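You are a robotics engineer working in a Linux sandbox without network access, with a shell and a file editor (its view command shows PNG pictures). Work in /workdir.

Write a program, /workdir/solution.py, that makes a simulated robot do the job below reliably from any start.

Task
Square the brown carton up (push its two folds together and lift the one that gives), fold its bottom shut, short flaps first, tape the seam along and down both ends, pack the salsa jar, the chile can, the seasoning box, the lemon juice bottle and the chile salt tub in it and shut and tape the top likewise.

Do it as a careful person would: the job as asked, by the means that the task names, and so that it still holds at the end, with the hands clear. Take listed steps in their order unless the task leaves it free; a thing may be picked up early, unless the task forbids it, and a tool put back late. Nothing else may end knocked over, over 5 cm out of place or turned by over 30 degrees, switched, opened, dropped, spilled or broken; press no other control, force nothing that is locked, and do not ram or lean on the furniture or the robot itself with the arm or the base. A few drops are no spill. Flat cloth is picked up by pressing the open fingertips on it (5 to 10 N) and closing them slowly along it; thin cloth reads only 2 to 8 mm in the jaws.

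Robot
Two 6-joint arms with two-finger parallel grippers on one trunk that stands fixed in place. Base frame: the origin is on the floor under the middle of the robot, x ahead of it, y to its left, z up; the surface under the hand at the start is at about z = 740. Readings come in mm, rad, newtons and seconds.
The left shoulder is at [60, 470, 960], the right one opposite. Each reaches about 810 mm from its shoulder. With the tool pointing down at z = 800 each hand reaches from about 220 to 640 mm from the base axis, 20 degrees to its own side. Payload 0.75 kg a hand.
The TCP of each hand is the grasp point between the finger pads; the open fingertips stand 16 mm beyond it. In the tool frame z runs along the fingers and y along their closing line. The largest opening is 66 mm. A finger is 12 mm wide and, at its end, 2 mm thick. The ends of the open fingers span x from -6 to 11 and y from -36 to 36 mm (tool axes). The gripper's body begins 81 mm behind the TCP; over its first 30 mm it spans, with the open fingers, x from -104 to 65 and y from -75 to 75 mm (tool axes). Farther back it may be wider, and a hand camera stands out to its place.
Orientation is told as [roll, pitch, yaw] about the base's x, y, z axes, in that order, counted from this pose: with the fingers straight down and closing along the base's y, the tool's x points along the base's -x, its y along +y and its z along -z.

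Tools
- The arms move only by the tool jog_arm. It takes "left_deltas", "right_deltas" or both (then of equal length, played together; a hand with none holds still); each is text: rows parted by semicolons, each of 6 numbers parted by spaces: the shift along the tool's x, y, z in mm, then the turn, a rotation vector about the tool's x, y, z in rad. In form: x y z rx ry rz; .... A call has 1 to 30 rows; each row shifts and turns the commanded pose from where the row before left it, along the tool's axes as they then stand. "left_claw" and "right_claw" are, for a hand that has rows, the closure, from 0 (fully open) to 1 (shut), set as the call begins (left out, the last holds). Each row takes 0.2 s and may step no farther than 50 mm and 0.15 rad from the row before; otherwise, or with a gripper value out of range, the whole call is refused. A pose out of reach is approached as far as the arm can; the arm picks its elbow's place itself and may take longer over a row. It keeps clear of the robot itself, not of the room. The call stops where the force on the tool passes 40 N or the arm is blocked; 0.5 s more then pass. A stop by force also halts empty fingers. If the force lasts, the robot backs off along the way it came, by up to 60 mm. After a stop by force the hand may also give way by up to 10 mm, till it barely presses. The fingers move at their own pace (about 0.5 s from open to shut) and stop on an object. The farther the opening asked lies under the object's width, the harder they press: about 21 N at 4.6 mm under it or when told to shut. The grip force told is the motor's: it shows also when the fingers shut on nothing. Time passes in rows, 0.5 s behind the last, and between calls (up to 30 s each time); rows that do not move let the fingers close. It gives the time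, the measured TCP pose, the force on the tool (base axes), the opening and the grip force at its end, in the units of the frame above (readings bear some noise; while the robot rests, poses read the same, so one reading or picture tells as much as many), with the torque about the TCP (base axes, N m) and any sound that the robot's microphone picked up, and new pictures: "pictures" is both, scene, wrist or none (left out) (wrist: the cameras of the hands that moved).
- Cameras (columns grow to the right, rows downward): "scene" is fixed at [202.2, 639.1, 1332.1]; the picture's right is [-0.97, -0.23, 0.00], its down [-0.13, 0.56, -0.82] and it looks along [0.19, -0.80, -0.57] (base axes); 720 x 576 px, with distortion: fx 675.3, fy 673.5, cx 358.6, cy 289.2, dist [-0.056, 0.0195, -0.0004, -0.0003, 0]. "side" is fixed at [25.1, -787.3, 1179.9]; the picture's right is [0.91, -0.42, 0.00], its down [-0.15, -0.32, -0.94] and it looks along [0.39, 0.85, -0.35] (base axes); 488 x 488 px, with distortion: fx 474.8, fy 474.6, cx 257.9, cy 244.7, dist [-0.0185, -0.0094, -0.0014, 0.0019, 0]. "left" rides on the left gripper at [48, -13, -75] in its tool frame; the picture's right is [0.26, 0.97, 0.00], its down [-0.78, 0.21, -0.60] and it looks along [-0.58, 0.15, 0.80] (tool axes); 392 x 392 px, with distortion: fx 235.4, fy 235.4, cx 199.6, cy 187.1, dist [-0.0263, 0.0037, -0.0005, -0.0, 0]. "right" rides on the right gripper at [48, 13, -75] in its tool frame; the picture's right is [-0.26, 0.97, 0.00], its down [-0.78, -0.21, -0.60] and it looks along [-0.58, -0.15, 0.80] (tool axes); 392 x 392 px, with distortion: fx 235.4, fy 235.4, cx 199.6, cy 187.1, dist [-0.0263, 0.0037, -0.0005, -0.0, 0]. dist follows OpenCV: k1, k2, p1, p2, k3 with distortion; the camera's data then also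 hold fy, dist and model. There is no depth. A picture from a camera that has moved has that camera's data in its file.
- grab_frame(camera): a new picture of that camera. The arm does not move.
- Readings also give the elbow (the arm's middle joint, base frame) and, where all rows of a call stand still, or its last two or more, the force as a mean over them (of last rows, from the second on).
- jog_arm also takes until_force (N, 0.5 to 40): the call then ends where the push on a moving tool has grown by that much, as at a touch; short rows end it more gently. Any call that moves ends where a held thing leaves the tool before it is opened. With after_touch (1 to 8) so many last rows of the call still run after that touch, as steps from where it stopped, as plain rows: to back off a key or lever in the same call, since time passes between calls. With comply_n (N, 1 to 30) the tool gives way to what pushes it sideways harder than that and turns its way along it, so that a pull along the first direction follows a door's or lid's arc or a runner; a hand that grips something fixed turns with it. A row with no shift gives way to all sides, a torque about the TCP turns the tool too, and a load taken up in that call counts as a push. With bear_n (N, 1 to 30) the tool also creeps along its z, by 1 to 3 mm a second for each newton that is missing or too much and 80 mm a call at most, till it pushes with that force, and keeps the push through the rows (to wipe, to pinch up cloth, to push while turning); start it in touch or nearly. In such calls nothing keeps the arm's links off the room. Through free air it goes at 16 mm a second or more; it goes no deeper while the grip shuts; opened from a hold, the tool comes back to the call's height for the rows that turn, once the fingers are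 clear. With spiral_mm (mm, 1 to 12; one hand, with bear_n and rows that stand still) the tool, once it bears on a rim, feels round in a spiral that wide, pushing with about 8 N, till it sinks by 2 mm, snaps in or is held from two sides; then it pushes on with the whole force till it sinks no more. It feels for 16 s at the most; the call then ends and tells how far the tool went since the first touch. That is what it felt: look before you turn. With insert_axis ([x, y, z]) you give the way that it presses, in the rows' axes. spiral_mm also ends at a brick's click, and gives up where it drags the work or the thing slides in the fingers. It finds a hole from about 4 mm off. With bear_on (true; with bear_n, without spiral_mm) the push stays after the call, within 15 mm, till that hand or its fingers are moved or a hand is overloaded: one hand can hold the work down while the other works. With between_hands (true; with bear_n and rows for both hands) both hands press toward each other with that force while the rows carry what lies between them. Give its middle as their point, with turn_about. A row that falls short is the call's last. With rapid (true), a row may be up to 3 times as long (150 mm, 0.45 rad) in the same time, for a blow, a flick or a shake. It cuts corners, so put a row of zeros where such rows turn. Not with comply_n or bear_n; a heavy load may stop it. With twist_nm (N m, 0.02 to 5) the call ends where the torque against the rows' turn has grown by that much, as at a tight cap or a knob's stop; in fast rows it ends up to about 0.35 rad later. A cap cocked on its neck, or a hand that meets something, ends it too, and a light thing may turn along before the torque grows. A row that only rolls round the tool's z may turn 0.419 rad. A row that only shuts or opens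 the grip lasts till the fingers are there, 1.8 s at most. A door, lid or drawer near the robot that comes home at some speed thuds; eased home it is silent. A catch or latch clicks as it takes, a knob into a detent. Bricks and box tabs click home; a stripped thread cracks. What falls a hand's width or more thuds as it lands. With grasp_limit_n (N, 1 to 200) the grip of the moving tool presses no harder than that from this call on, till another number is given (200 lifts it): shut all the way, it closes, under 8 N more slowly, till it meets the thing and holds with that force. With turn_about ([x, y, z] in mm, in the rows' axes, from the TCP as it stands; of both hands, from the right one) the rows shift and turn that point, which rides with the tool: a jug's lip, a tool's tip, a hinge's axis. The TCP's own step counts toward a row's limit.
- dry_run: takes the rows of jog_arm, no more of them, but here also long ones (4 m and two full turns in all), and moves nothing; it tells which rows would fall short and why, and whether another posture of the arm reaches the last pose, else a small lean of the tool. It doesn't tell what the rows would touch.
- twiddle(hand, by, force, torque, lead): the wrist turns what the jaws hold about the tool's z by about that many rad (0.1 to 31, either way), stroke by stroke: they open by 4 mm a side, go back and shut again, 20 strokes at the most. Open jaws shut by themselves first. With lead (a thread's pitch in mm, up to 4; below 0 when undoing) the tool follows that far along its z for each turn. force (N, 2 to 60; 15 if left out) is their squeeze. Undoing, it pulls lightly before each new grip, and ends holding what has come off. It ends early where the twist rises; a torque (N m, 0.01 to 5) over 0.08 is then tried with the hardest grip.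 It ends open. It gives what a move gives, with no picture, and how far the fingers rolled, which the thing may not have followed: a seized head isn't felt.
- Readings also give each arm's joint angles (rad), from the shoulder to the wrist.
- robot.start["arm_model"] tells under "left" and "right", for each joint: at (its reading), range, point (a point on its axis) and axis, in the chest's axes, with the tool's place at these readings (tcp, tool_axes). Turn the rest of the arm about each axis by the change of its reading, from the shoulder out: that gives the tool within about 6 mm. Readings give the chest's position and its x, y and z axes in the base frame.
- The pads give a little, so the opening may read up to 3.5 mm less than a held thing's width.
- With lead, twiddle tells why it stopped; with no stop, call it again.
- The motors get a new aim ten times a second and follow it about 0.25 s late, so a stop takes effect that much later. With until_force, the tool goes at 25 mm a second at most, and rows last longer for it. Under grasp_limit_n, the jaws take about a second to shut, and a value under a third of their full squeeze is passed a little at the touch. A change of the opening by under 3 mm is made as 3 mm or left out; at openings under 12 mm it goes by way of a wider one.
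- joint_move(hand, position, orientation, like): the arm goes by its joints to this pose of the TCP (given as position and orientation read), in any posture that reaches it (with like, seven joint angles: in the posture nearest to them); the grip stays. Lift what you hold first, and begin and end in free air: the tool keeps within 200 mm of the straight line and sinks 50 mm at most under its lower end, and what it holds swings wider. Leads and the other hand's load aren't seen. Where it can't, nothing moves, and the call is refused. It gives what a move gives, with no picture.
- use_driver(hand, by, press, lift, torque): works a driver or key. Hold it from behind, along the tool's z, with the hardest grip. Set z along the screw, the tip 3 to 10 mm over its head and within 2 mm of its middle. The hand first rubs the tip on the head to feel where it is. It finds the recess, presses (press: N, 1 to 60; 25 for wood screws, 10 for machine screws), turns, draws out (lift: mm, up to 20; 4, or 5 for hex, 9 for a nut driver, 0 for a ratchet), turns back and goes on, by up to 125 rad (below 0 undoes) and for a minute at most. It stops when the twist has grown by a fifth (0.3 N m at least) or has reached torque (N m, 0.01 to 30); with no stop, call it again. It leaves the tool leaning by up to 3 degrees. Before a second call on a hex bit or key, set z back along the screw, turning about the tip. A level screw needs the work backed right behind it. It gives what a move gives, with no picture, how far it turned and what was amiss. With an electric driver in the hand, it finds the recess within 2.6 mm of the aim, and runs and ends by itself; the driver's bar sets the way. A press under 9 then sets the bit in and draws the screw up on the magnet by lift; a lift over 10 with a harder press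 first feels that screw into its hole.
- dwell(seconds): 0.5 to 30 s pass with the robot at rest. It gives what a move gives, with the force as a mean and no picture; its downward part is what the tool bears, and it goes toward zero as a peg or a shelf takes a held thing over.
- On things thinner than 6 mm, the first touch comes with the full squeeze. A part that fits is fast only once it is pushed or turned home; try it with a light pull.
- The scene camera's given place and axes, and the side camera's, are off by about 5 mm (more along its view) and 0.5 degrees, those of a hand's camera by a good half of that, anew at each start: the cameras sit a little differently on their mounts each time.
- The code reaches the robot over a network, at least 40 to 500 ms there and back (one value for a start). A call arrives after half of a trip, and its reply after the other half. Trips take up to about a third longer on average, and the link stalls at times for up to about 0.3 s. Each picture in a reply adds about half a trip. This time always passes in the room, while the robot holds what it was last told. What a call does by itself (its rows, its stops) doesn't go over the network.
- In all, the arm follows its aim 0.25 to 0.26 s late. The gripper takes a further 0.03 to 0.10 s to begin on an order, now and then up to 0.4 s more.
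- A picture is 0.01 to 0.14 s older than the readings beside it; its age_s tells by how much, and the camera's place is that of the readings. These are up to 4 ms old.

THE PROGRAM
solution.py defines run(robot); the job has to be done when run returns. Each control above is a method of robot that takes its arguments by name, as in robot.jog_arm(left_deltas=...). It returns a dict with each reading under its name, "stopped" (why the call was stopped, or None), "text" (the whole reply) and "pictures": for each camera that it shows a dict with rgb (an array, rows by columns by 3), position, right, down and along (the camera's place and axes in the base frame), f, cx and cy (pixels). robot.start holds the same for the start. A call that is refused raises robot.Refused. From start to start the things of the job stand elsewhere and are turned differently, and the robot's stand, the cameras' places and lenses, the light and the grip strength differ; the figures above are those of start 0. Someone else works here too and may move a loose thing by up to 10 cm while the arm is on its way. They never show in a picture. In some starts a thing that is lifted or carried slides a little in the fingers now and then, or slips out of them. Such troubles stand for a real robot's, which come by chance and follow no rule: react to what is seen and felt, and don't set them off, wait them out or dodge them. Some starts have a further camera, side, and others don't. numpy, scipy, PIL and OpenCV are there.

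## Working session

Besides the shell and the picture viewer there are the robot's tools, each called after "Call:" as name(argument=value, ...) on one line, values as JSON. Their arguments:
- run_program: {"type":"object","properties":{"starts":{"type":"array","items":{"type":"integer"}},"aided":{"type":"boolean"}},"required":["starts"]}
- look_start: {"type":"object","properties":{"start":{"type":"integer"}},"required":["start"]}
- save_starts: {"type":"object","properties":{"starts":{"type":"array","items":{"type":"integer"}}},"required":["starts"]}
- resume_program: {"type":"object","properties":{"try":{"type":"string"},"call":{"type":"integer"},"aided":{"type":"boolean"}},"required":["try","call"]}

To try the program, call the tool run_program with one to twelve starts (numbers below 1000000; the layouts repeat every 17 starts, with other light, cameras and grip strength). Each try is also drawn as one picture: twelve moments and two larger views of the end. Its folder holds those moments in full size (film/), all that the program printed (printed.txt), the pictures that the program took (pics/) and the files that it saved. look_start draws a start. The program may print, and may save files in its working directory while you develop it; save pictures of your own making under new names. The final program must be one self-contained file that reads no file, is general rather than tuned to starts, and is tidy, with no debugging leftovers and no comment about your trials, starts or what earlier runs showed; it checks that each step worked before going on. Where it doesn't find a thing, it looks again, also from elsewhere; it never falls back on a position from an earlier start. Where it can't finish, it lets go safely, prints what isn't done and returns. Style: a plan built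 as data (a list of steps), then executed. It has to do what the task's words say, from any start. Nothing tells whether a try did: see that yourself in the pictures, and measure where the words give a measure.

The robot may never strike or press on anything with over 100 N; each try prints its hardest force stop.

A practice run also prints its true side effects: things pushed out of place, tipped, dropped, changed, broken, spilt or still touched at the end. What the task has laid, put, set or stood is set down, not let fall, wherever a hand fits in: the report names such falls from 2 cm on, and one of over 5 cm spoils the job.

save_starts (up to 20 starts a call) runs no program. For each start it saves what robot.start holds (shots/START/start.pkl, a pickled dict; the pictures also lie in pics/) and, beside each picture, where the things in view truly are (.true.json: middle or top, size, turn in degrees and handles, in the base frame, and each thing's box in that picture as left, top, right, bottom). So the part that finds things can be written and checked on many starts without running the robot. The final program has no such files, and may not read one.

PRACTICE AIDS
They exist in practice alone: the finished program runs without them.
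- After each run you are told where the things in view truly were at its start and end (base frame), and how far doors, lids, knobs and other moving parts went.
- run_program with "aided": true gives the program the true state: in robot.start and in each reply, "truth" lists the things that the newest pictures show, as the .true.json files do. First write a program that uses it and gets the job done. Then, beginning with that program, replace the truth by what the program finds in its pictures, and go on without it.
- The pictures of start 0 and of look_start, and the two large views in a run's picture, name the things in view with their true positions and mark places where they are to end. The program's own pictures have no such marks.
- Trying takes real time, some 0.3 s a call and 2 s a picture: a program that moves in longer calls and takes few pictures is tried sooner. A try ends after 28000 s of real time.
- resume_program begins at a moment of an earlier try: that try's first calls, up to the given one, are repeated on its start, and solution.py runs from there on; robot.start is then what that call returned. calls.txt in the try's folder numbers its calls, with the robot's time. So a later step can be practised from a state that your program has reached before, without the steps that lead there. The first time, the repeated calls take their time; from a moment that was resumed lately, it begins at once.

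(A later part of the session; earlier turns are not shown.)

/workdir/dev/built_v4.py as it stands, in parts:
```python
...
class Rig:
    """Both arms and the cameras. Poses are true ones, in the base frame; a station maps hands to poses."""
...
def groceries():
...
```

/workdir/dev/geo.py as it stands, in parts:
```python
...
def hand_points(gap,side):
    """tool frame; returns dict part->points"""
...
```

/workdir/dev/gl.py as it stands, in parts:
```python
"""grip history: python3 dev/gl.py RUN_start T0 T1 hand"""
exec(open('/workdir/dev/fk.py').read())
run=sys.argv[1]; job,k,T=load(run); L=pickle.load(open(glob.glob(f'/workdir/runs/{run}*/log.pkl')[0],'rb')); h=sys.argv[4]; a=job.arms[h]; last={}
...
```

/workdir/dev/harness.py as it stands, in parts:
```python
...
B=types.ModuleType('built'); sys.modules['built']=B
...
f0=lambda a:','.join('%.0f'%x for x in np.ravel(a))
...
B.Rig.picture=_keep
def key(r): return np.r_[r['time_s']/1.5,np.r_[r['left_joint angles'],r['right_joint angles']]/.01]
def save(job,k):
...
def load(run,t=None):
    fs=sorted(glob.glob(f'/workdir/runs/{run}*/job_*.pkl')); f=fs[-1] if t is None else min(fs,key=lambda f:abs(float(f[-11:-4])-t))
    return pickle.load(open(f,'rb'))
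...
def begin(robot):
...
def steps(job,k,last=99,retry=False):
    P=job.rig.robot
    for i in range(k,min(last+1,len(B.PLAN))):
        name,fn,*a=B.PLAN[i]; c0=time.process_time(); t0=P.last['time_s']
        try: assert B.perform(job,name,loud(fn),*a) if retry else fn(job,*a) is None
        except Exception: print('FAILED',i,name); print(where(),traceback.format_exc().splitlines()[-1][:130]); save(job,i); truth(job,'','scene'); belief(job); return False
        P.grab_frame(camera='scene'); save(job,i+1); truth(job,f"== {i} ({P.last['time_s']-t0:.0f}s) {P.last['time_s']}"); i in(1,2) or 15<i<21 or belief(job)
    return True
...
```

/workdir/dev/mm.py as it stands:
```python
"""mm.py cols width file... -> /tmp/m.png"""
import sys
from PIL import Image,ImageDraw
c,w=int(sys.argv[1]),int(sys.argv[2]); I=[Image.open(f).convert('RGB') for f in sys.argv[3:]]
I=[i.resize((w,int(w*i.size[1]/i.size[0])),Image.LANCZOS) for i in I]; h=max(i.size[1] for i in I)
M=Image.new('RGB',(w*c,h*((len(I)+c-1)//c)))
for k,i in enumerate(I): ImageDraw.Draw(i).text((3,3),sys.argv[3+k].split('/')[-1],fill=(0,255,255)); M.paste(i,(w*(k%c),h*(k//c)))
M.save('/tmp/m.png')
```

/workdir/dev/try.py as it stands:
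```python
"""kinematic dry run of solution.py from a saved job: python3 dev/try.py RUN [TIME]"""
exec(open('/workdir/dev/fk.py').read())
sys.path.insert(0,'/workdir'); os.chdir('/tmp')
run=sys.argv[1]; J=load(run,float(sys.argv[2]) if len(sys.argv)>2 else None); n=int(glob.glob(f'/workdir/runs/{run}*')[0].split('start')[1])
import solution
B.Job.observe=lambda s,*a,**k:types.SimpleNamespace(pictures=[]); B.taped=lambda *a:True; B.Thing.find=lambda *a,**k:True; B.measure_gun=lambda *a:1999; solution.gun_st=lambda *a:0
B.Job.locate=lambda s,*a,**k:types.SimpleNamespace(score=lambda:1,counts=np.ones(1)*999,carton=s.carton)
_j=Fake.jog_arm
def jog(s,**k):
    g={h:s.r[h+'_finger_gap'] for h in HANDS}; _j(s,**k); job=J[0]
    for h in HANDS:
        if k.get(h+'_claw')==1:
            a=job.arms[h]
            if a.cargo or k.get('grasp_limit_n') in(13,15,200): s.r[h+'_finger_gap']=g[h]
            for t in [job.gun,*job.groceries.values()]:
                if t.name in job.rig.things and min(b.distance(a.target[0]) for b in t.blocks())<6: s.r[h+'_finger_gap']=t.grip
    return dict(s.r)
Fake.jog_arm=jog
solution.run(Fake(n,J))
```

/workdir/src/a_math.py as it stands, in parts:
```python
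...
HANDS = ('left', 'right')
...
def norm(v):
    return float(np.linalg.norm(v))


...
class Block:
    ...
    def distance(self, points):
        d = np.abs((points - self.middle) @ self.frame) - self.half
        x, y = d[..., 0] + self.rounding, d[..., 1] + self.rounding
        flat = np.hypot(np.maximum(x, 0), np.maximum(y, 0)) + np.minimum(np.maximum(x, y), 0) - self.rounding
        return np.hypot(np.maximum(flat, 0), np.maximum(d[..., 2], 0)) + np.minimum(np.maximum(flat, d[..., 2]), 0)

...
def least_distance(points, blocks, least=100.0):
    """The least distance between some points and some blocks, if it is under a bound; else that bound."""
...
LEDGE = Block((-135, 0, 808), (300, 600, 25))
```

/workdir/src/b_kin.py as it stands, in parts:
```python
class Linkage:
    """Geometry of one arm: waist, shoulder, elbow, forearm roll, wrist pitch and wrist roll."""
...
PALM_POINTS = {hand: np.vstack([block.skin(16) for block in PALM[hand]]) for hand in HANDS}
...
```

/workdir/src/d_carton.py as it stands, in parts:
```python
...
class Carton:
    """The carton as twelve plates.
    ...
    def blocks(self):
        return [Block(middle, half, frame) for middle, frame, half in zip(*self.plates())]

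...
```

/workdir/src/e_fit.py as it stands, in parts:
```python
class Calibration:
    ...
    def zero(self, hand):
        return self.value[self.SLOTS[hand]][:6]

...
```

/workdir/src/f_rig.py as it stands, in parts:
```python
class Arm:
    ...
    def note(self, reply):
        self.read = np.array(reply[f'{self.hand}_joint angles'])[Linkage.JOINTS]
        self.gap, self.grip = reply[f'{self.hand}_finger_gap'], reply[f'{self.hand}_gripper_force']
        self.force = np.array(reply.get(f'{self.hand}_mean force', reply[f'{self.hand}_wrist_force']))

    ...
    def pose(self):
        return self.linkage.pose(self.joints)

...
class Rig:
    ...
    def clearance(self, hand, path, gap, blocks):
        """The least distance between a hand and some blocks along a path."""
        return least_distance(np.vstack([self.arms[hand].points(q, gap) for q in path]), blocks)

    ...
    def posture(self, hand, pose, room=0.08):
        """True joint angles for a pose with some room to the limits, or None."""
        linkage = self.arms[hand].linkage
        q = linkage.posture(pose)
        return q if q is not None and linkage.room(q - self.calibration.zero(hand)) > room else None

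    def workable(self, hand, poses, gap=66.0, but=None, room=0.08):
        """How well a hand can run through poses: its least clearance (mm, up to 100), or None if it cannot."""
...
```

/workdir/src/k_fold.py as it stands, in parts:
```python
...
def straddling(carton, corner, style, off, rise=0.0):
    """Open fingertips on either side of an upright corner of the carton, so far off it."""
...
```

View /workdir/runs/132_start47/film.png

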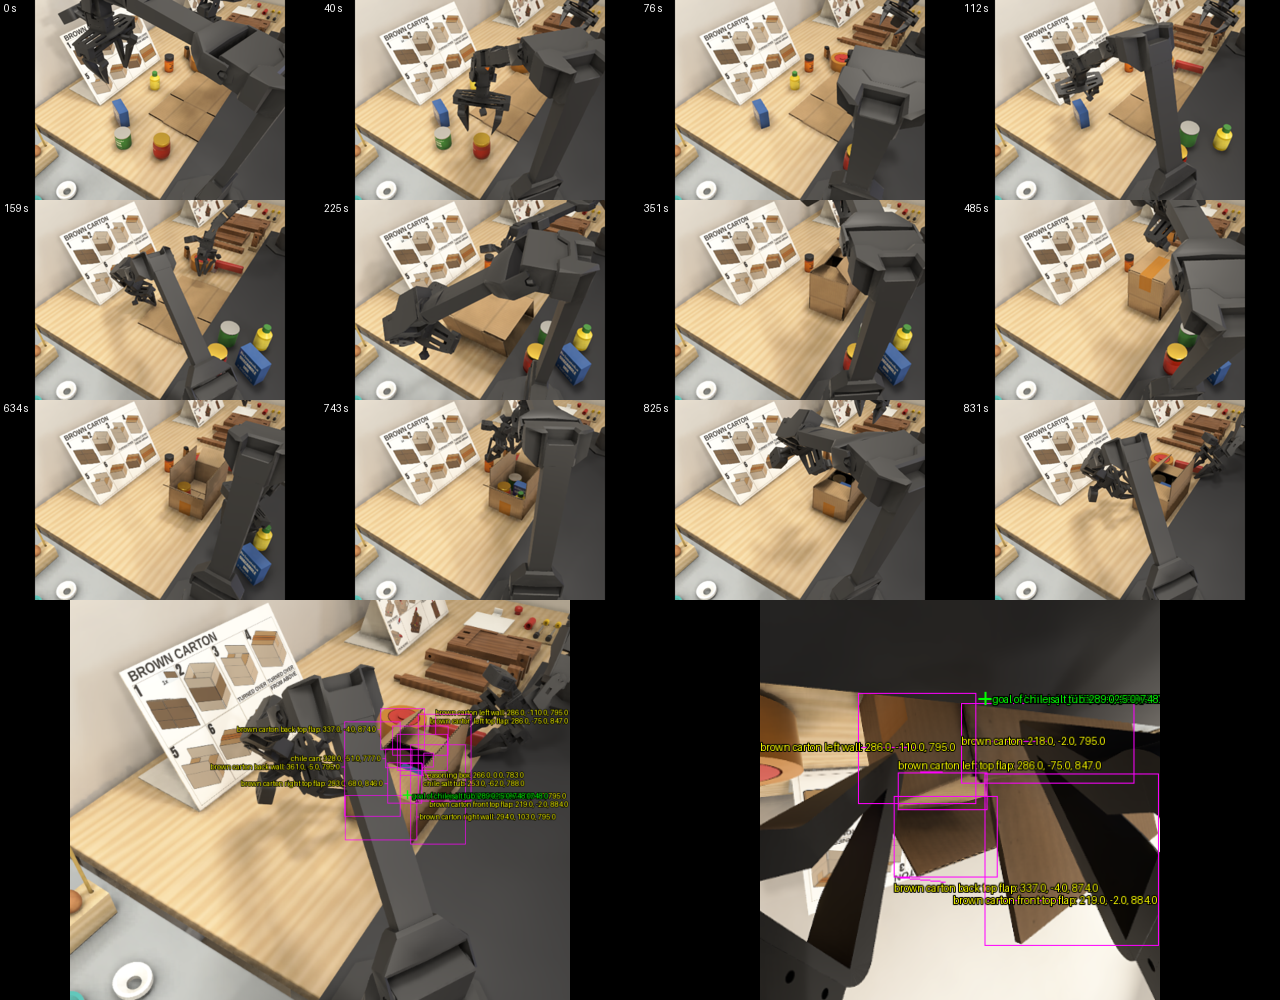

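```bash
cd /workdir && grep -h "robot's body" runs/1[0-3]*/printed.txt | cut -c1-150; cat > dev/guard.py <<'EOF'
import sys; sys.path.insert(0,'/workdir/dev')
from harness import *
st=pickle.load(open('/workdir/shots/0/start.pkl','rb')); K={h:Linkage(h,st) for h in HANDS}
for d in sorted(glob.glob('/workdir/runs/1[0-3]*/log.pkl')):
    L=pickle.load(open(d,'rb')); txt=open(d.replace('log.pkl','printed.txt')).read()
    bad={float(l.split()[0]):l.split()[1] for l in txt.splitlines() if "robot's body" in l and l.split()[0][0].isdigit()}
    out=[]
    for n,k,r in L:
        if n!='jog_arm': continue
        for h in HANDS:
            if h+'_deltas' not in k: continue
            q=np.array(r[h+'_joint angles'])[Linkage.JOINTS]; p,R=K[h].pose(q); hp=hand_points(h,r[h+'_finger_gap']); ds=LEDGE.distance(p+hp@R.T); i=ds.argmin()
            isbad=bad.get(r['time_s'])==h
            if ds[i]<22 or isbad: out.append(f"{'*' if isbad else ''}{h[0]}{r['time_s']:.0f}:{ds[i]:.0f}({f0(hp[i])})")
    if out: print(d[14:-8],' '.join(out))
EOF
timeout 250 python3 dev/guard.py | cut -c1-420
```

```text
   1091.1 right hand out of reach, approached as far as the arm can: row 4 (row 4: the arm would meet the robot's body; short by 16.0 mm and 0.017 rad
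   1099.8 right hand out of reach, approached as far as the arm can: row 4 (row 4: the arm would meet the robot's body; short by 8.0 mm and 0.0 rad)
   1026.4 right hand out of reach, approached as far as the arm can: row 4 (row 4: the arm would meet the robot's body; short by 13.0 mm and 0.0 rad)
   1050.4 right hand out of reach, approached as far as the arm can: row 4 (row 4: the arm would meet the robot's body; short by 3.0 mm and 0.0 rad)
   820.0 left hand out of reach, approached as far as the arm can: row 3 (row 3: the arm would meet the robot's body; short by 9.0 mm and 0.0 rad)
   820.9 left hand out of reach, approached as far as the arm can: row 1 (row 1: the arm would meet the robot's body; short by 4.0 mm and 0.0 rad)
   836.0 left hand out of reach, approached as far as the arm can: row 17 (row 17: the arm would meet the robot's body; short by 9.0 mm and 0.017 rad)
   837.1 left hand out of reach, approached as far as the arm can: row 2 (row 2: the arm would meet the robot's body; short by 4.0 mm and 0.0 rad)
   838.2 left hand out of reach, approached as far as the arm can: row 1 (row 1: the arm would meet the robot's body; short by 4.0 mm and 0.0 rad)
   839.0 left hand out of reach, approached as far as the arm can: row 1 (row 1: the arm would meet the robot's body; short by 18.0 mm and 0.017 rad)
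   854.2 left hand out of reach, approached as far as the arm can: row 3 (row 3: the arm would meet the robot's body; short by 6.0 mm and 0.0 rad)
   855.0 left hand out of reach, approached as far as the arm can: row 1 (row 1: the arm would meet the robot's body; short by 6.0 mm and 0.035 rad)
   855.9 left hand out of reach, approached as far as the arm can: row 1 (row 1: the arm would meet the robot's body; short by 19.0 mm and 0.035 rad)
   895.4 right hand out of reach, approached as far as the arm can: row 4 (row 4: the arm would meet the robot's body; short by 12.0 mm and 0.017 rad)
   896.3 right hand out of reach, approached as far as the arm can: row 1 (row 1: the arm would meet the robot's body; short by 6.0 mm and 0.017 rad)
   911.0 right hand out of reach, approached as far as the arm can: row 14 (row 14: the arm would meet the robot's body; short by 26.0 mm and 0.0 rad)
   912.1 right hand out of reach, approached as far as the arm can: row 2 (row 2: the arm would meet the robot's body; short by 19.0 mm and 0.122 rad)
   912.9 right hand out of reach, approached as far as the arm can: row 1 (row 1: the arm would meet the robot's body; short by 4.0 mm and 0.017 rad)
   913.8 right hand out of reach, approached as far as the arm can: row 1 (row 1: the arm would meet the robot's body; short by 19.0 mm and 0.017 rad)
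   926.2 right hand out of reach, approached as far as the arm can: row 12 (row 12: the arm would meet the robot's body; short by 26.0 mm and 0.087 ra
   927.0 right hand out of reach, approached as far as the arm can: row 1 (row 1: the arm would meet the robot's body; short by 14.0 mm and 0.087 rad)
   927.9 right hand out of reach, approached as far as the arm can: row 1 (row 1: the arm would meet the robot's body; short by 5.0 mm and 0.017 rad)
   961.1 right hand out of reach, approached as far as the arm can: row 13 (row 13: the arm would meet the robot's body; short by 58.0 mm and 0.122 ra
   966.2 right hand out of reach, approached as far as the arm can: row 1 (row 1: the arm would meet the robot's body; short by 24.0 mm and 0.052 rad)
   25.0 right hand out of reach, approached as far as the arm can: row 7 (row 7: the arm would meet the robot's body; short by 5.0 mm and 0.017 rad)
   26.1 right hand out of reach, approached as far as the arm can: row 1 (row 1: the arm would meet the robot's body; short by 13.0 mm and 0.017 rad)
   60.2 right hand out of reach, approached as far as the arm can: row 7 (row 7: the arm would meet the robot's body; short by 6.0 mm and 0.035 rad)
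   96.7 right hand out of reach, approached as far as the arm can: row 7 (row 7: the arm would meet the robot's body; short by 5.0 mm and 0.017 rad)
   98.2 right hand out of reach, approached as far as the arm can: row 3 (row 3: the arm would meet the robot's body; short by 12.0 mm and 0.017 rad)
   132.1 right hand out of reach, approached as far as the arm can: row 7 (row 7: the arm would meet the robot's body; short by 6.0 mm and 0.035 rad)
   133.3 right hand out of reach, approached as far as the arm can: row 2 (row 2: the arm would meet the robot's body; short by 5.0 mm and 0.0 rad)
   992.4 left hand out of reach, approached as far as the arm can: row 27 (row 27: the arm would meet the robot's body; short by 7.0 mm and 0.052 rad)
   993.5 left hand out of reach, approached as far as the arm can: row 1 (row 1: the arm would meet the robot's body; short by 9.0 mm and 0.017 rad)
   739.3 right hand out of reach, approached as far as the arm can: row 3 (row 3: the arm would meet the robot's body; short by 3.0 mm and 0.0 rad)
   740.1 right hand out of reach, approached as far as the arm can: row 1 (row 1: the arm would meet the robot's body; short by 8.0 mm and 0.0 rad)
   889.7 right hand out of reach, approached as far as the arm can: row 4 (row 4: the arm would meet the robot's body; short by 14.0 mm and 0.0 rad)
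   830.2 right hand out of reach, approached as far as the arm can: row 3 (row 3: the arm would meet the robot's body; short by 4.0 mm and 0.0 rad)
   831.1 right hand out of reach, approached as far as the arm can: row 1 (row 1: the arm would meet the robot's body; short by 7.0 mm and 0.0 rad)
100_start7 l934:21(-27,58,-40) *r1091:3(6,-2,16)
101_start7 r1055:14(17,-14,-12) r1078:16(11,-8,2) *r1100:4(6,-2,16) r1119:16(19,-17,-19)
102_start7 *r1026:5(9,32,9) l1033:9(19,-44,-19) *r1050:6(9,32,9) r1092:20(65,23,-66) r1094:20(65,23,-66)
104_start0 r246:6(22,75,-69) r247:10(22,75,-69)
104_start1 r201:8(22,75,-69) r203:17(22,75,-69)
108_start2 r199:9(22,75,-69) r200:17(22,75,-69)
108_start3 r184:11(22,75,-69) r186:13(22,75,-69)
110_start4 r292:18(22,75,-69) r293:20(22,75,-69)
110_start5 r258:15(22,75,-69) r260:16(22,75,-69) *l820:3(6,-29,16) *l821:3(6,-29,16) *l836:6(6,-29,16) *l837:4(6,-27,16) *l838:3(6,-27,16) *l839:2(6,-27,16) l853:10(6,-29,16) *l854:6(9,-32,9) *l855:6(9,-32,9) *l856:6(9,-32,9) *r895:3(65,3,-66) *r896:3(65,3,-66) *r911:7(6,29,16) *r912:0(6,29,16) *r913:0(6,29,16) *r914:0(6,29,16) *r926:6(6,29,16) *r927:4(6,29,16) *r928:4(6,29,16) *r961:3(6,-29,16) *r966:1(6,-29,16)
112_start5 r924:14(19,44,-19) l930:15(17,-41,-12) r944:8(17,41,-12)
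116_start6 r249:10(22,75,-69) r251:15(22,75,-69) r1041:11(19,44,-19) l1048:17(22,-47,-26) r1062:5(14,38,-5)
116_start8 r300:7(22,75,-69) r301:14(22,75,-69)
118_start10 *r25:94(-112,-33,-89) *r26:94(-112,-33,-89) *r60:94(-112,-33,-89) *r97:94(-112,-33,-89) *r98:109(-112,-33,-89) *r132:95(-112,-33,-89) *r133:103(-112,-33,-89)
118_start9 r229:16(22,75,-69) r230:19(22,75,-69) r906:21(19,44,-19) l912:15(17,-41,-12) r926:3(14,38,-5)
119_start10 r298:6(22,75,-69) r300:13(22,75,-69) r946:14(19,44,-19) l952:15(22,-47,-26) r965:9(14,38,-5)
119_start11 r146:12(-6,-22,16) r147:11(-6,-35,16) r164:14(6,-35,16) r167:15(6,-22,16) r339:8(22,75,-69) r340:12(22,75,-69) r1038:21(22,46,-26) l1044:16(19,-44,-19) r1058:15(17,41,-12)
119_start12 l135:18(65,-3,-78) r233:11(22,75,-69) r235:15(22,75,-69) l584:16(-112,-7,-89) l586:17(-112,7,-89) r876:-3(65,3,-66) r878:2(65,23,-66) *l992:5(17,-41,-12) *l994:4(17,-41,-12)
119_start13 r269:16(22,75,-69) r271:17(22,75,-69)
121_start13 r269:9(22,75,-69) r270:15(22,75,-69) r998:9(17,41,-12) l1004:18(22,-47,-26) r1019:14(17,41,-12)
121_start14 r228:18(22,75,-69) r972:17(19,44,-19) l979:19(22,-47,-26) r993:16(19,44,-19)
121_start15 r214:10(22,75,-69) r216:15(22,75,-69) r876:16(22,47,-26) l883:19(22,-46,-26) r896:12(19,44,-19)
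121_start16 r221:9(22,75,-69) r223:16(22,75,-69) r969:12(19,44,-19) r989:16(19,44,-19)
125_start18 r189:8(22,75,-69) r191:14(22,75,-69) r738:21(6,29,16) *r739:2(17,41,-12) *r740:2(17,41,-12) r848:17(19,44,-19) r867:19(19,44,-19)
125_start19 r182:11(22,75,-69) r183:15(22,75,-69) r815:13(19,44,-19) l821:19(22,-47,-26) r834:16(19,44,-19) l840:20(25,-50,-33)
125_start20 r247:13(22,75,-69) r248:19(22,75,-69) r940:-4(65,3,-66) r942:3(65,23,-78) l1061:12(19,-44,-19) r1077:17(22,46,-26)
125_start21 r272:11(22,75,-69) r274:19(22,75,-69) *r890:1(65,23,-66) r1010:8(17,41,-12) r1030:10(19,44,-19)
127_start35 r227:8(22,75,-69) r229:14(22,75,-69)
127_start36 r212:15(22,75,-69) r213:16(22,75,-69)
127_start51 r232:13(22,75,-69) r234:15(22,75,-69)
128_start17 r379:9(22,75,-69) r380:12(22,75,-69)
128_start34 r291:8(22,75,-69) r292:10(22,75,-69)
128_start37 r201:10(22,75,-69) r202:13(22,75,-69)
128_start38 r254:11(22,75,-69) r256:19(22,75,-69)
132_start47 *r830:4(14,38,-5) *r831:3(14,38,-5)
```

```bash
cd /workdir && cat > dev/cagetab.py <<'EOF'
import sys; sys.path.insert(0,'/workdir/dev')
from harness import *
job,k,T=load('121_start13',869.4); rig=job.rig; c0=job.carton
print(k,{h:f0(rig.calibration.zero(h)*1000) for h in HANDS})
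for x in (287,272):
    c=Carton(np.array([x,-3,c0.middle[2]]),c0.frame,c0.angles)
    for corner in np.array(list(itertools.product((-1,1),repeat=2))):
        p=straddling(c,corner,(0,1),0)[0]; hand='left' if p[1]>0 else 'right'; arm=rig.arms[hand]
        if p[0]>x: continue
        print(x,hand)
        for cam in (-1,1):
          for hgt in (0,14):
            o=[]
            for lean in (20,28,34,40,50,60):
                poses=[straddling(c,corner,(lean,cam),off,rise+hgt) for off,rise in ((45,45),(14,0),(-4,0))]
                w=rig.workable(hand,poses,54,['carton'])
                if w is None: o.append(f'{lean}:none'); continue
                qs=[rig.posture(hand,p) for p in poses]
                g=rig.clearance(hand,[q-rig.calibration.zero(hand) for q in qs],54,[LEDGE])
                P=poses[-1]; cc=least_distance(P[0]+PALM_POINTS[hand]@P[1].T,c.blocks())
                o.append(f'{lean}:{w:.0f}/{g:.0f}/c{cc:.0f}')
            print('  cam',cam,'h',hgt,' '.join(o))
EOF
timeout 200 python3 dev/cagetab.py; grep -n "def blocks" -A22 src/d_carton.py
```

```text
23 {'left': '-5,-5,1,41,-7,24', 'right': '-7,-1,3,8,26,-40'}
287 right
  cam -1 h 0 20:11/13/c-2 28:7/8/c1 34:5/4/c7 40:-4/-4/c4 50:-22/-23/c5 60:-24/-25/c17
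  cam -1 h 14 20:21/22/c2 28:18/19/c1 34:16/15/c7 40:10/10/c7 50:-16/-17/c12 60:-23/-25/c20
  cam 1 h 0 20:11/13/c-2 28:7/8/c1 34:5/4/c7 40:2/-1/c15 50:-9/-10/c24 60:none
  cam 1 h 14 20:21/22/c2 28:18/19/c1 34:16/15/c7 40:13/11/c15 50:5/4/c28 60:-13/-15/c39
287 left
  cam -1 h 0 20:14/13/c-2 28:10/8/c2 34:6/4/c6 40:-4/-6/c4 50:-22/-24/c5 60:-24/-25/c18
  cam -1 h 14 20:22/23/c2 28:20/19/c2 34:18/16/c9 40:10/8/c7 50:-16/-18/c13 60:-23/-25/c22
  cam 1 h 0 20:14/13/c-2 28:10/8/c2 34:6/4/c9 40:2/1/c16 50:-9/-10/c25 60:-23/-23/c37
  cam 1 h 14 20:22/23/c2 28:20/19/c2 34:18/16/c9 40:14/13/c17 50:5/4/c30 60:-13/-14/c41
272 right
  cam -1 h 0 20:3/2/c-2 28:-0/-2/c1 34:-2/-4/c7 40:-5/-5/c4 50:-22/-23/c5 60:-24/-25/c17
  cam -1 h 14 20:11/11/c2 28:9/9/c1 34:8/6/c7 40:6/3/c7 50:-16/-17/c12 60:-23/-25/c20
  cam 1 h 0 20:3/2/c-2 28:-0/-2/c1 34:-2/-4/c7 40:-5/-5/c15 50:-9/-10/c24 60:-23/-23/c36
  cam 1 h 14 20:11/11/c2 28:9/9/c1 34:8/6/c7 40:6/3/c15 50:3/1/c28 60:-13/-15/c39
272 left
  cam -1 h 0 20:3/2/c-2 28:-0/0/c2 34:-1/-1/c6 40:-4/-6/c4 50:-22/-24/c5 60:-24/-25/c18
  cam -1 h 14 20:13/12/c2 28:11/10/c2 34:9/8/c9 40:7/6/c7 50:-16/-18/c13 60:-23/-25/c22
  cam 1 h 0 20:3/2/c-2 28:-0/0/c2 34:-1/-1/c9 40:-2/-3/c16 50:-9/-10/c25 60:-23/-23/c37
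  cam 1 h 14 20:13/12/c2 28:11/10/c2 34:9/8/c9 40:7/6/c17 50:5/3/c30 60:-13/-14/c41
30:    def blocks(self):
31-        return [Block(middle, half, frame) for middle, frame, half in zip(*self.plates())]
32-
33-    def plates(self):
34-        """Middles, axes (along the hinge, away from it, outward) and half sizes of walls and flaps."""
35-        x, y, z = self.frame.T
36-        slant = mix(x, z, self.angles['walls'])
37-        middles, frames, halves = [], [], []
38-        for along, length, offset in ((x, LONG, -slant * SHORT / 2), (slant, SHORT, x * LONG / 2),
39-                                      (-x, LONG, slant * SHORT / 2), (-slant, SHORT, -x * LONG / 2)):
40-            out = -cross(along, y)
41-            middles.append(self.middle + offset + out * CARD / 2)
42-            frames.append(np.column_stack([along, y, out]))
43-            halves.append((length / 2, 53.0 if length == LONG else 49.0, CARD / 2))
44-        for k, name in enumerate(FLAPS):
45-            along, _, out = frames[k % 4].T
46-            way = y if k >= 4 else -y
47-            angle = self.angles[name]
48-            away = mix(way, -out, angle)
49-            middles.append(middles[k % 4] + way * halves[k % 4][1] + away * 35.5)
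50-            frames.append(np.column_stack([along, away, mix(out, way, angle)]))
51-            halves.append((halves[k % 4][0] - 3.0, 35.0, CARD / 2))
52-        return np.array(middles), np.array(frames), np.array(halves)
```

```bash
cd /workdir && cat src/n_pack.py | sed -n 50,140p; cat src/i_carry.py; grep -n joint_move runs/131_start45/calls.txt | head -30; ls runs/131_start45/pics | grep png | tr '\n' ' '
```

```text
def packing_grasp(job, thing):
    """The hand and pose that take a thing so that it can be set in its slot, or None."""
    (foot, yaw), found = slot(job, thing), []
    for hand, lean in itertools.product(HANDS, (21, 24, 27, 29, 32)):
        merit, room, _ = best_entry(job, hand, thing, foot, grasps(thing, foot, yaw, [lean]))
        option = best_grasp(job, thing, [hand], [lean], [(0,)]) if room > -4 else None
        if option and option[2] > 4:
            found.append((merit + min(option[2], 10), *option[:2]))
    return max(found, key=lambda one: one[0])[1:] if found else None


def packed(job, hand, thing):
    """Whether a thing that was just set down shows in the carton or, failing that, nowhere outside it."""
    foot, pictures = thing.foot, []
    for elevation in (80, 68):
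        pictures += job.look({hand: job.viewpoint(hand, foot + 60 * UP, 240, (60, 90, 120, 150), (elevation,))})
        if thing.find(job.views(pictures), FLOOR_Z, near=foot, enough=0.3) and norm(thing.foot - foot) < 40:
            job.note(thing)
            return True
        thing.foot = foot
    job.rest(hand)
    pictures += [job.rig.picture(camera) for camera in job.rig.fixed_cameras]
    if thing.find(job.views(pictures), taken=[Block(job.carton.middle, (120, 60, 85), job.carton.frame)], enough=0.5):
        job.note(thing)
    return thing.foot[2] == FLOOR_Z


def pack(job, name):
    """Set a grocery upright in its slot in the carton."""
    rig, thing = job.rig, job.groceries[name]
    for attempt in range(6):
        if thing.foot[2] == FLOOR_Z:
            return
        centre(job)
        if packing_grasp(job, thing) is None:
            park(job, thing)
            continue
        hand = pick(job, thing, lambda: packing_grasp(job, thing))
        lift(job, hand, thing)
        foot, yaw = slot(job, thing)
        swings = range(0, 360, 180 if thing.period else 10)
        best = best_entry(job, hand, thing, foot, [carried_to(thing, foot, yaw + swing) for swing in swings])[2]
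        watcher = OTHER[hand]
        rig.travel({watcher: job.viewpoint(watcher, job.carton.middle, 330)}, claw={watcher: 66})
        rig.travel({hand: entering(job, hand, carried_to(thing, foot, yaw + swings[best]), foot)[0]}, pace=0.85)
        check_hold(job, hand, thing)
        job.observe(hands=[watcher], distances=(330, 380))
        foot, yaw = slot(job, thing)
        way = entering(job, hand, carried_to(thing, foot, yaw + swings[best]), foot)
        rig.go(*[{hand: pose} for pose in way[:2]], step=22)
        rig.settle(hand, within=1.5)
        put(job, hand, thing, foot, yaw + swings[best], thing.grip + 8, way[1])
        job.rest(watcher)
        if packed(job, hand, thing):
            return
    raise Trouble(f'the {name} could not be packed')
def grasps(thing, foot, yaw, leans, tilt=0):
    """Poses that hold an upright thing from above. A lean above 0 has the camera low; a tilt has one finger low."""
    closings = (yaw + 90, yaw - 90) if thing.period else range(0, 360, 20)
    return [(foot + (thing.height - thing.depth) * UP - 16 * bool(thing.period) * heading(closing + 90),
             axes(mix(-UP, -heading(closing + 90), lean), y=heading(closing)) @ about(0, rad(tilt)))
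            for closing in closings for lean in leans]


def sighting(pose):
    """The pose short of a grasp from which the hand's camera sees the whole thing."""
    return shifted(raised(pose, 25.0), np.array([25.0, 0, -70, 0, 0.22, 0]))


def beside(job, thing):
    """What a hand that takes a thing need not keep clear of."""
    return thing.name, 'table', 'carton' if job.carton.angles['walls'] < 20 else 'table'


def best_grasp(job, thing, hands=HANDS, leans=(-48, -40, -32, -22, -11, 0, 11, 22, 35, 48), tilts=((0,), (-9, 9), (-15, 15))):
    """The hand and pose that take a thing with the most room around, and that room; None if it is out of reach."""
    rig, found = job.rig, []
    hands = [hand for hand in hands if thing.foot[2] != LEDGE_Z or SIDE[hand] * thing.foot[1] < 60]
    for some in tilts:
        poses = [pose for tilt in some for pose in grasps(thing, thing.foot, thing.yaw, leans, tilt)]
        for hand, pose in itertools.product(hands, poses):
            if rig.posture(hand, pose, 0.15) is not None:
                room = rig.workable(hand, [sighting(pose), backed(pose, 48), pose, raised(pose, 60)], but=beside(job, thing), room=0.12)
                cost = 1.5 * rig.effort(hand, pose) + 20 * (1 + pose[1][2, 2]) + 4 * (SIDE[hand] * thing.foot[1] > 0)
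                found += [] if room is None else [(min(room, 16) - cost, hand, pose, room)]
        if found:
            return max(found, key=lambda one: one[0])[1:]
    return None


def sighted(job, thing, hand, pose):
    """Look at a thing last thing before a grasp. Gives the grasp corrected, or None if the thing is not as it was."""
    before, yaw = thing.foot, thing.yaw
    if norm(job.arms[OTHER[hand]].pose[0] - pose[0]) < 300:
        job.rest(OTHER[hand])
    if not thing.find(job.views(job.look({hand: sighting(pose)})), before[2], near=before):
        return None
    job.note(thing)
    swing = wrap(thing.yaw - yaw, thing.period or 360)
    if norm(thing.foot - before) > 12 or abs(swing) > 12:
        return None
    return thing.foot + about(2, rad(swing)) @ (pose[0] - before), about(2, rad(swing)) @ pose[1]


def gripped(job, thing, hand, pose):
    """Close a hand on a thing; tells whether it holds it."""
    rig, arm = job.rig, job.arms[hand]
    rig.go({hand: backed(pose, 48)})
    rig.settle(hand, within=1.5)
    rig.go({hand: pose}, step=14)
    rig.settle(hand, within=3)
    rig.claw({hand: 0}, rows=3, grasp_limit_n=thing.squeeze)
    if abs(arm.gap - thing.grip + 2) > 7:
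        rig.go({hand: pose}, {hand: pose}, {hand: backed(pose, 90)}, claw={hand: 66})
        return False
    place, frame = arm.pose
    frame = axes(cross(frame[:, 0], cross(UP, frame[:, 0]) * np.sign(frame[:, 1] @ cross(UP, frame[:, 0]))), x=frame[:, 0])
    thing.hold = (thing.foot - place) @ frame, frame.T @ about(2, rad(thing.yaw))
    arm.carry([solid.moved(*thing.hold) for solid in thing.solids])
    del rig.things[thing.name]
    return True


def pick(job, thing, choose):
    """Take a thing in the grasp that `choose` gives. Returns the hand."""
    for attempt in range(5):
        choice = choose()
        require(choice, f'the {thing.name} is out of reach')
        pose = sighted(job, thing, *choice[:2])
        if pose and gripped(job, thing, choice[0], pose):
            return choice[0]
        if pose or thing.score < 0.55:
            find_again(job, thing)
    raise Trouble(f'the {thing.name} could not be taken')


def carried_to(thing, foot, yaw):
    """The tool's pose that stands a held thing upright at a place."""
    frame = about(2, rad(yaw)) @ thing.hold[1].T
    return foot - frame @ thing.hold[0], frame


def check_hold(job, hand, thing):
    """Make sure that a hand still has a thing; one that has slipped out is taken to be under the hand."""
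    arm = job.arms[hand]
    if arm.gap < thing.grip - 14:
        thing.foot = level(arm.pose[0]) + job.floor_under(arm.pose[0]) * UP
        arm.carry([])
        raise Trouble(f'the {thing.name} has slipped out of the hand')


def lift(job, hand, thing):
    job.rig.shift({hand: 30.0}, step=12)
    check_hold(job, hand, thing)


def lowest(hand, pose, way=UP):
    """How low an open hand reaches, or how far against some other way."""
    return ((pose[0] + hand_points(hand, 66.0) @ pose[1].T) @ way).min()


def put(job, hand, thing, foot, yaw, gap=66.0, away=None):
    """Set a held thing down from just above its place, and leave it."""
    rig, pose = job.rig, carried_to(thing, foot, yaw)
    rig.go({hand: raised(pose, 22.0)}, step=22)
    rig.go({hand: pose}, step=3, push={hand: -2.0 * UP}, until_force=14)
    rig.go({hand: job.arms[hand].target}, claw={hand: gap})
    thing.foot, thing.yaw = foot, yaw
    job.arms[hand].carry([])
    rig.go({hand: away or backed(pose, 70)}, step=25, grasp_limit_n=200)
    job.note(thing)


def parking_place(job, hand, thing):
    """A free place on the ledge beside the robot and the yaw that a held thing is to have there, or None."""
    rig, found = job.rig, []
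    others = [other.foot for other in job.groceries.values() if other.name != thing.name]
    for x, y, swing in itertools.product((105, 15, -75), range(190, 331, 35), range(-180, 180, 30)):
        foot = np.array([x, -SIDE[hand] * y, LEDGE_Z])
        pose = carried_to(thing, foot, thing.yaw + swing)
        if all(norm(level(foot - other)) > 88 for other in others) and rig.posture(hand, pose, 0.2) is not None:
            found.append((rig.effort(hand, pose) + abs(x - 105) / 200 + 5 * (norm(foot - thing.foot) < 88), foot, thing.yaw + swing, pose))
    for _, foot, yaw, pose in sorted(found, key=lambda one: one[0]):
        room = rig.workable(hand, [raised(pose, 30.0), pose, backed(pose, 70)], but=('ledge',), room=0.15)
        if (room or 0) > 12 and lowest(hand, pose) > LEDGE_Z + 1:
            return foot, yaw
    return None


def work_space(job):
    """Blocks that the carton and the hands will pass through."""
    start, end = job.carton, flat_carton(job.site + 70 * heading(-90), -90)
    sweep = [Block(start.middle + (end.middle - start.middle) * k, (190, 140, 50),
                   about(2, rad(-90 + (1 - k) * wrap(bearing(start.frame[:, 0]) + 90)))) for k in np.linspace(0, 1, 5)]
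    return sweep + [Block(job.site + [0, -60, 0], (140, 280, 100)), Block(job.site + [160, 0, 0], (85, 95, 100))]


def set_aside(job, hand, *shapes):
    """Carry a thing that a hand has taken to the ledge, and leave it in the first of some shapes for which there is room."""
    lift(job, hand, shapes[0])
    for shape in shapes:
        place = parking_place(job, hand, shape)
        if place:
            job.rig.travel({hand: raised(carried_to(shape, *place), 30.0)}, pace=0.85)
            check_hold(job, hand, shapes[0])
            put(job, hand, shape, *place)
            shapes[0].foot = shape.foot
            return
    raise Trouble(f'there is no room to put the {shapes[0].name} aside')


def park(job, thing):
    set_aside(job, pick(job, thing, lambda: best_grasp(job, thing)), thing)


def clear_table(job):
    """Put the groceries that stand in the way on the ledge."""
    space = work_space(job)
    for attempt in range(9):
        options = {thing: best_grasp(job, thing) for thing in job.groceries.values() if thing.foot[2] < LEDGE_Z
                   and min(block.distance(part.skin(12)).min() for block in space for part in thing.blocks()) < 0}
        if not options:
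            return
        park(job, max(options, key=lambda one: min(options[one][2], 14) - one.foot[0] / 200 if options[one] else -99))
    raise Trouble('the table could not be cleared')
1:1 0.9 s joint_move
2:2 1.9 s joint_move
369:369 771.9 s joint_move
376:376 785.6 s joint_move
378:378 788.9 s joint_move
633:633 1320.6 s joint_move
635:635 1325.1 s joint_move
000_left.png 000_right.png 000_scene.png 000_side.png 005_left.png 006_right.png 008_left.png 009_right.png 012_left.png 013_right.png 014_scene.png 015_side.png 018_right.png 020_right.png 023_right.png 025_right.png 028_right.png 030_left.png 033_left.png 035_left.png 038_left.png 040_left.png 043_left.png 060_right.png 078_left.png 095_left.png 096_right.png 106_left.png 107_right.png 126_left.png 127_right.png 139_left.png 140_right.png 155_left.png 156_right.png 166_left.png 167_right.png 174_left.png 175_right.png 187_left.png 188_right.png 198_left.png 199_right.png 211_left.png 212_right.png 214_right.png 227_left.png 229_left.png 261_right.png 263_left.png 264_right.png 266_right.png 268_left.png 269_right.png 271_right.png 283_left.png 285_left.png 315_right.png 317_left.png 318_right.png 320_right.png 327_left.png 328_right.png 336_left.png 337_right.png 339_right.png 350_left.png 352_left.png 382_right.png 384_left.png 385_right.png 387_right.png 397_left.png 398_right.png 403_left.png 404_right.png 407_left.png 431_scene.png 432_side.png 434_left.png 435_right.png 437_left.png 447_right.png 458_left.png 460_left.png 468_right.png 479_left.png 481_left.png 491_right.png 500_left.png 503_right.png 511_left.png 519_right.png 521_right.png 530_left.png 539_right.png 544_left.png 545_right.png 564_left.png 565_right.png 576_left.png 577_right.png 579_right.png 590_left.png 592_left.png 621_right.png 623_left.png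 624_right.png 626_right.png 632_left.png 633_right.png 642_left.png 643_right.png 645_right.png 656_left.png 658_left.png 687_right.png 689_left.png 690_right.png 692_right.png 
```

```bash
cd /workdir && sed -n '345,400p' runs/131_start45/calls.txt | tr '\n' ';'; cd runs/131_start45/pics; python3 /workdir/dev/mm.py 4 392 403_left.png 404_right.png 407_left.png 431_scene.png 434_left.png 437_left.png 447_right.png 458_left.png
```

```text
345 721.9 s jog_arm;346 725.7 s jog_arm;347 726.2 s grab_frame;348 726.8 s grab_frame;349 729.5 s jog_arm;350 736.6 s jog_arm;351 737.8 s jog_arm;352 739.4 s jog_arm;353 739.8 s grab_frame;354 740.5 s grab_frame;355 743.6 s jog_arm;356 744.2 s grab_frame;357 745.9 s jog_arm;358 747.1 s jog_arm;359 748.3 s jog_arm;360 750.1 s jog_arm;361 751.2 s jog_arm;362 753.2 s jog_arm;363 754.7 s jog_arm;364 756.1 s jog_arm;365 758.1 s jog_arm;366 759.7 s jog_arm;367 767.5 s jog_arm;368 770.7 s jog_arm;369 771.9 s joint_move;370 773.0 s jog_arm;371 775.6 s jog_arm;372 776.8 s jog_arm;373 778.4 s jog_arm;374 781.3 s jog_arm;375 784.3 s jog_arm;376 785.6 s joint_move;377 787.6 s jog_arm;378 788.9 s joint_move;379 789.3 s grab_frame;380 790.0 s grab_frame;381 792.4 s jog_arm;382 792.9 s grab_frame;383 793.5 s grab_frame;384 805.5 s jog_arm;385 806.0 s grab_frame;386 807.7 s jog_arm;387 808.9 s jog_arm;388 810.6 s jog_arm;389 812.6 s jog_arm;390 814.1 s jog_arm;391 815.6 s jog_arm;392 822.8 s jog_arm;393 824.3 s jog_arm;394 825.7 s jog_arm;395 826.1 s grab_frame;396 829.2 s jog_arm;397 830.3 s jog_arm;398 831.7 s jog_arm;399 833.5 s jog_arm;400 836.1 s jog_arm;
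```

View /tmp/m.png

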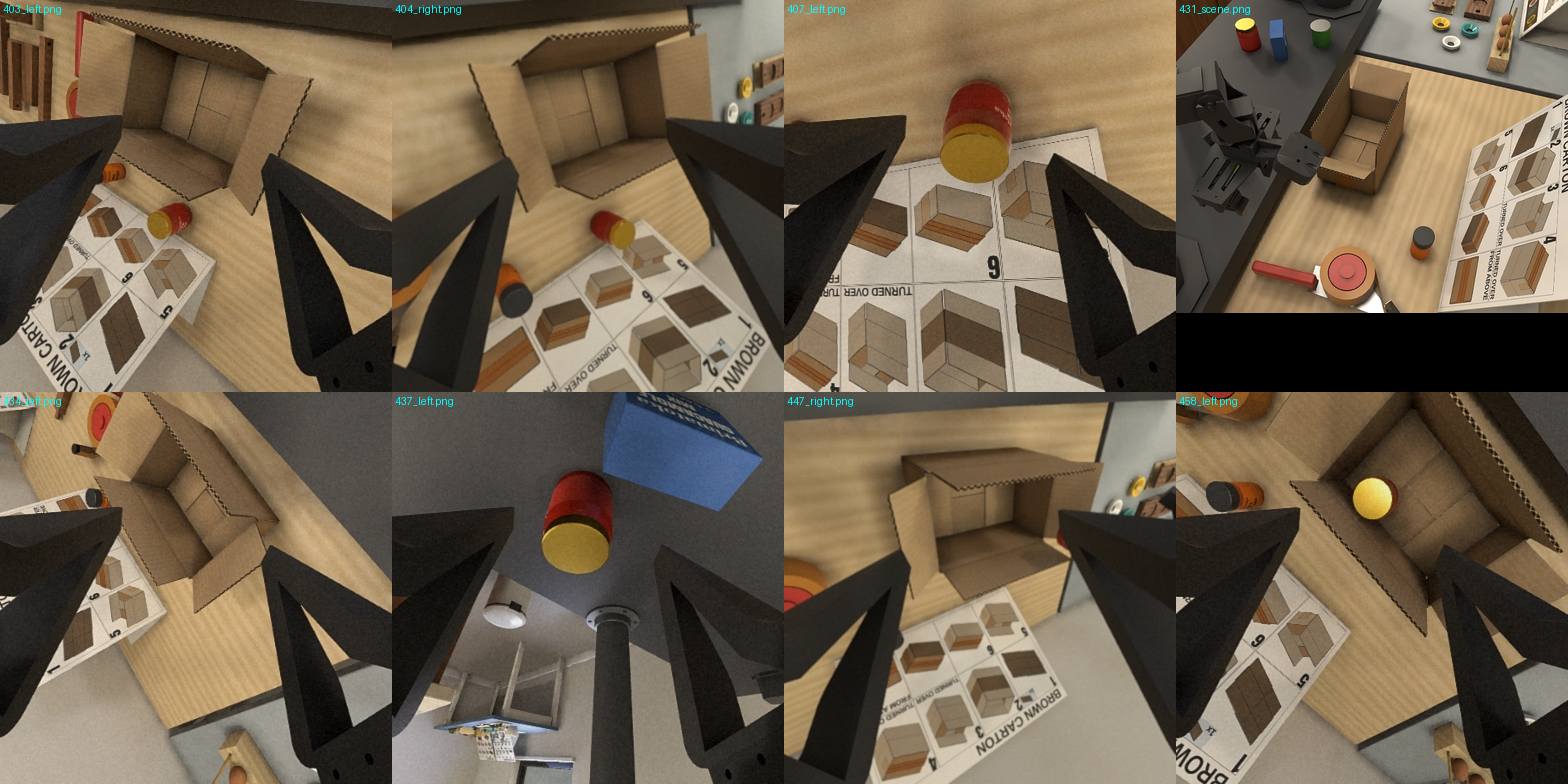

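```bash
cd /workdir && cat > /tmp/fq.py <<'EOF'
import pickle,glob,numpy as np
rows=[]
for d in sorted(glob.glob('/workdir/runs/1[1-3]*/log.pkl')):
    for n,k,r in pickle.load(open(d,'rb')):
        if n!='jog_arm': continue
        for h in('left','right'):
            if h+'_deltas' in k: rows.append((r[h+'_joint angles'][3],np.linalg.norm(r[h+'_wrist_force']),abs(r[h+'_joint angles'][5])))
a=np.array(rows)
for lo,hi in zip([0,.3,.35,.4,.5,.6,.8,1,1.5],[.3,.35,.4,.5,.6,.8,1,1.5,4]):
    m=(a[:,0]>=lo)&(a[:,0]<hi)
    if m.any(): print(lo,hi,m.sum(),np.percentile(a[m,1],[50,90,100]).round(1))
print()
for lo,hi in zip([0,.1,.2,.3,.5],[.1,.2,.3,.5,3]):
    m=(a[:,2]>=lo)&(a[:,2]<hi)
    if m.any(): print(lo,hi,m.sum(),np.percentile(a[m,1],[50,90,100]).round(1))
EOF
timeout 200 python3 /tmp/fq.py; ls runs/119_start11/job*.pkl | tr '\n' ' '
```

```text
0 0.3 5 [ 9.  10.  10.1]
0.3 0.35 2 [10.8 11.5 11.7]
0.35 0.4 4 [15.  18.9 20.4]
0.4 0.5 17 [21.4 26.  29.6]
0.5 0.6 27 [20.9 25.4 28.9]
0.6 0.8 153 [16.1 24.  30.4]
0.8 1 455 [15.  22.6 31. ]
1 1.5 2127 [10.3 17.7 32.4]
1.5 4 9210 [ 8.1 13.  38.6]

0.1 0.2 2 [8.6 9.1 9.2]
0.2 0.3 65 [ 8.1 10.  28.9]
0.3 0.5 957 [ 8.2 12.8 36.7]
0.5 3 10976 [ 8.4 15.7 38.6]
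runs/119_start11/job_00042.7.pkl runs/119_start11/job_00236.3.pkl runs/119_start11/job_00251.5.pkl runs/119_start11/job_00280.4.pkl runs/119_start11/job_00302.9.pkl runs/119_start11/job_00330.0.pkl runs/119_start11/job_00352.8.pkl runs/119_start11/job_00389.1.pkl runs/119_start11/job_00409.1.pkl runs/119_start11/job_00428.8.pkl runs/119_start11/job_00523.7.pkl runs/119_start11/job_00562.1.pkl runs/119_start11/job_00653.1.pkl runs/119_start11/job_00679.9.pkl runs/119_start11/job_00692.2.pkl runs/119_start11/job_00728.9.pkl runs/119_start11/job_00761.0.pkl runs/119_start11/job_00799.5.pkl runs/119_start11/job_00834.8.pkl runs/119_start11/job_00872.1.pkl runs/119_start11/job_00888.9.pkl runs/119_start11/job_00917.6.pkl runs/119_start11/job_00939.9.pkl runs/119_start11/job_01031.5.pkl runs/119_start11/job_01068.3.pkl runs/119_start11/job_01156.8.pkl 
```

```bash
cd /workdir && cat > solution.py <<'EOF'
import sys; sys.path.insert(0,'/workdir/dev')
from harness import *
def run(robot):
    job,k=begin(robot); print({n:f0(t.foot) for n,t in job.groceries.items()})
    pl=B.Rig.play
    def play(s,paths,*a,**kw):
        for h,p in paths.items():
            if p[0] is not None and s.arms[h].cargo: print(h,' '.join(f"{q[2]:.2f}/{q[4]:.2f}@{f0(s.arms[h].linkage.pose(q)[0])}" for q in p[:7]))
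        return pl(s,paths,*a,**kw)
    B.Rig.play=play
    steps(job,k,k)
EOF
timeout 200 python3 dev/try.py 119_start11 692.2; cp dev/built_v4.py solution.py
```

```text
{'salsa jar': '15,-190,833', 'chile can': '105,260,833', 'seasoning box': '15,190,833', 'lemon juice bottle': '101,-223,833', 'chile salt tub': '512,-212,740'}
right 2.50/0.66@15,-190,910 2.48/0.70@15,-190,920 2.46/0.74@15,-190,930
right 2.39/0.83@13,-185,957 2.32/0.93@13,-184,984 2.24/1.03@13,-185,1012 2.17/1.13@15,-190,1040 2.14/1.14@24,-184,1040 2.12/1.15@34,-178,1040 2.09/1.15@43,-171,1040
right 1.54/1.25@328,-98,979 1.51/1.23@333,-86,963 1.48/1.21@337,-74,947 1.44/1.19@342,-62,930 1.39/1.18@346,-49,914
right 1.39/1.18@346,-49,914
right 1.39/1.18@346,-49,914
right 1.42/1.14@347,-49,895 1.44/1.09@348,-49,875 1.46/1.05@349,-49,856 1.47/1.01@350,-49,836
right 1.47/1.00@350,-49,833 1.47/1.00@350,-49,831 1.47/0.99@350,-49,828 1.47/0.99@350,-49,825 1.48/0.98@350,-49,822 1.48/0.98@350,-49,820 1.48/0.97@350,-49,817
right 1.48/0.97@350,-49,814
== 16 (33s) 33.1 t=33 
```

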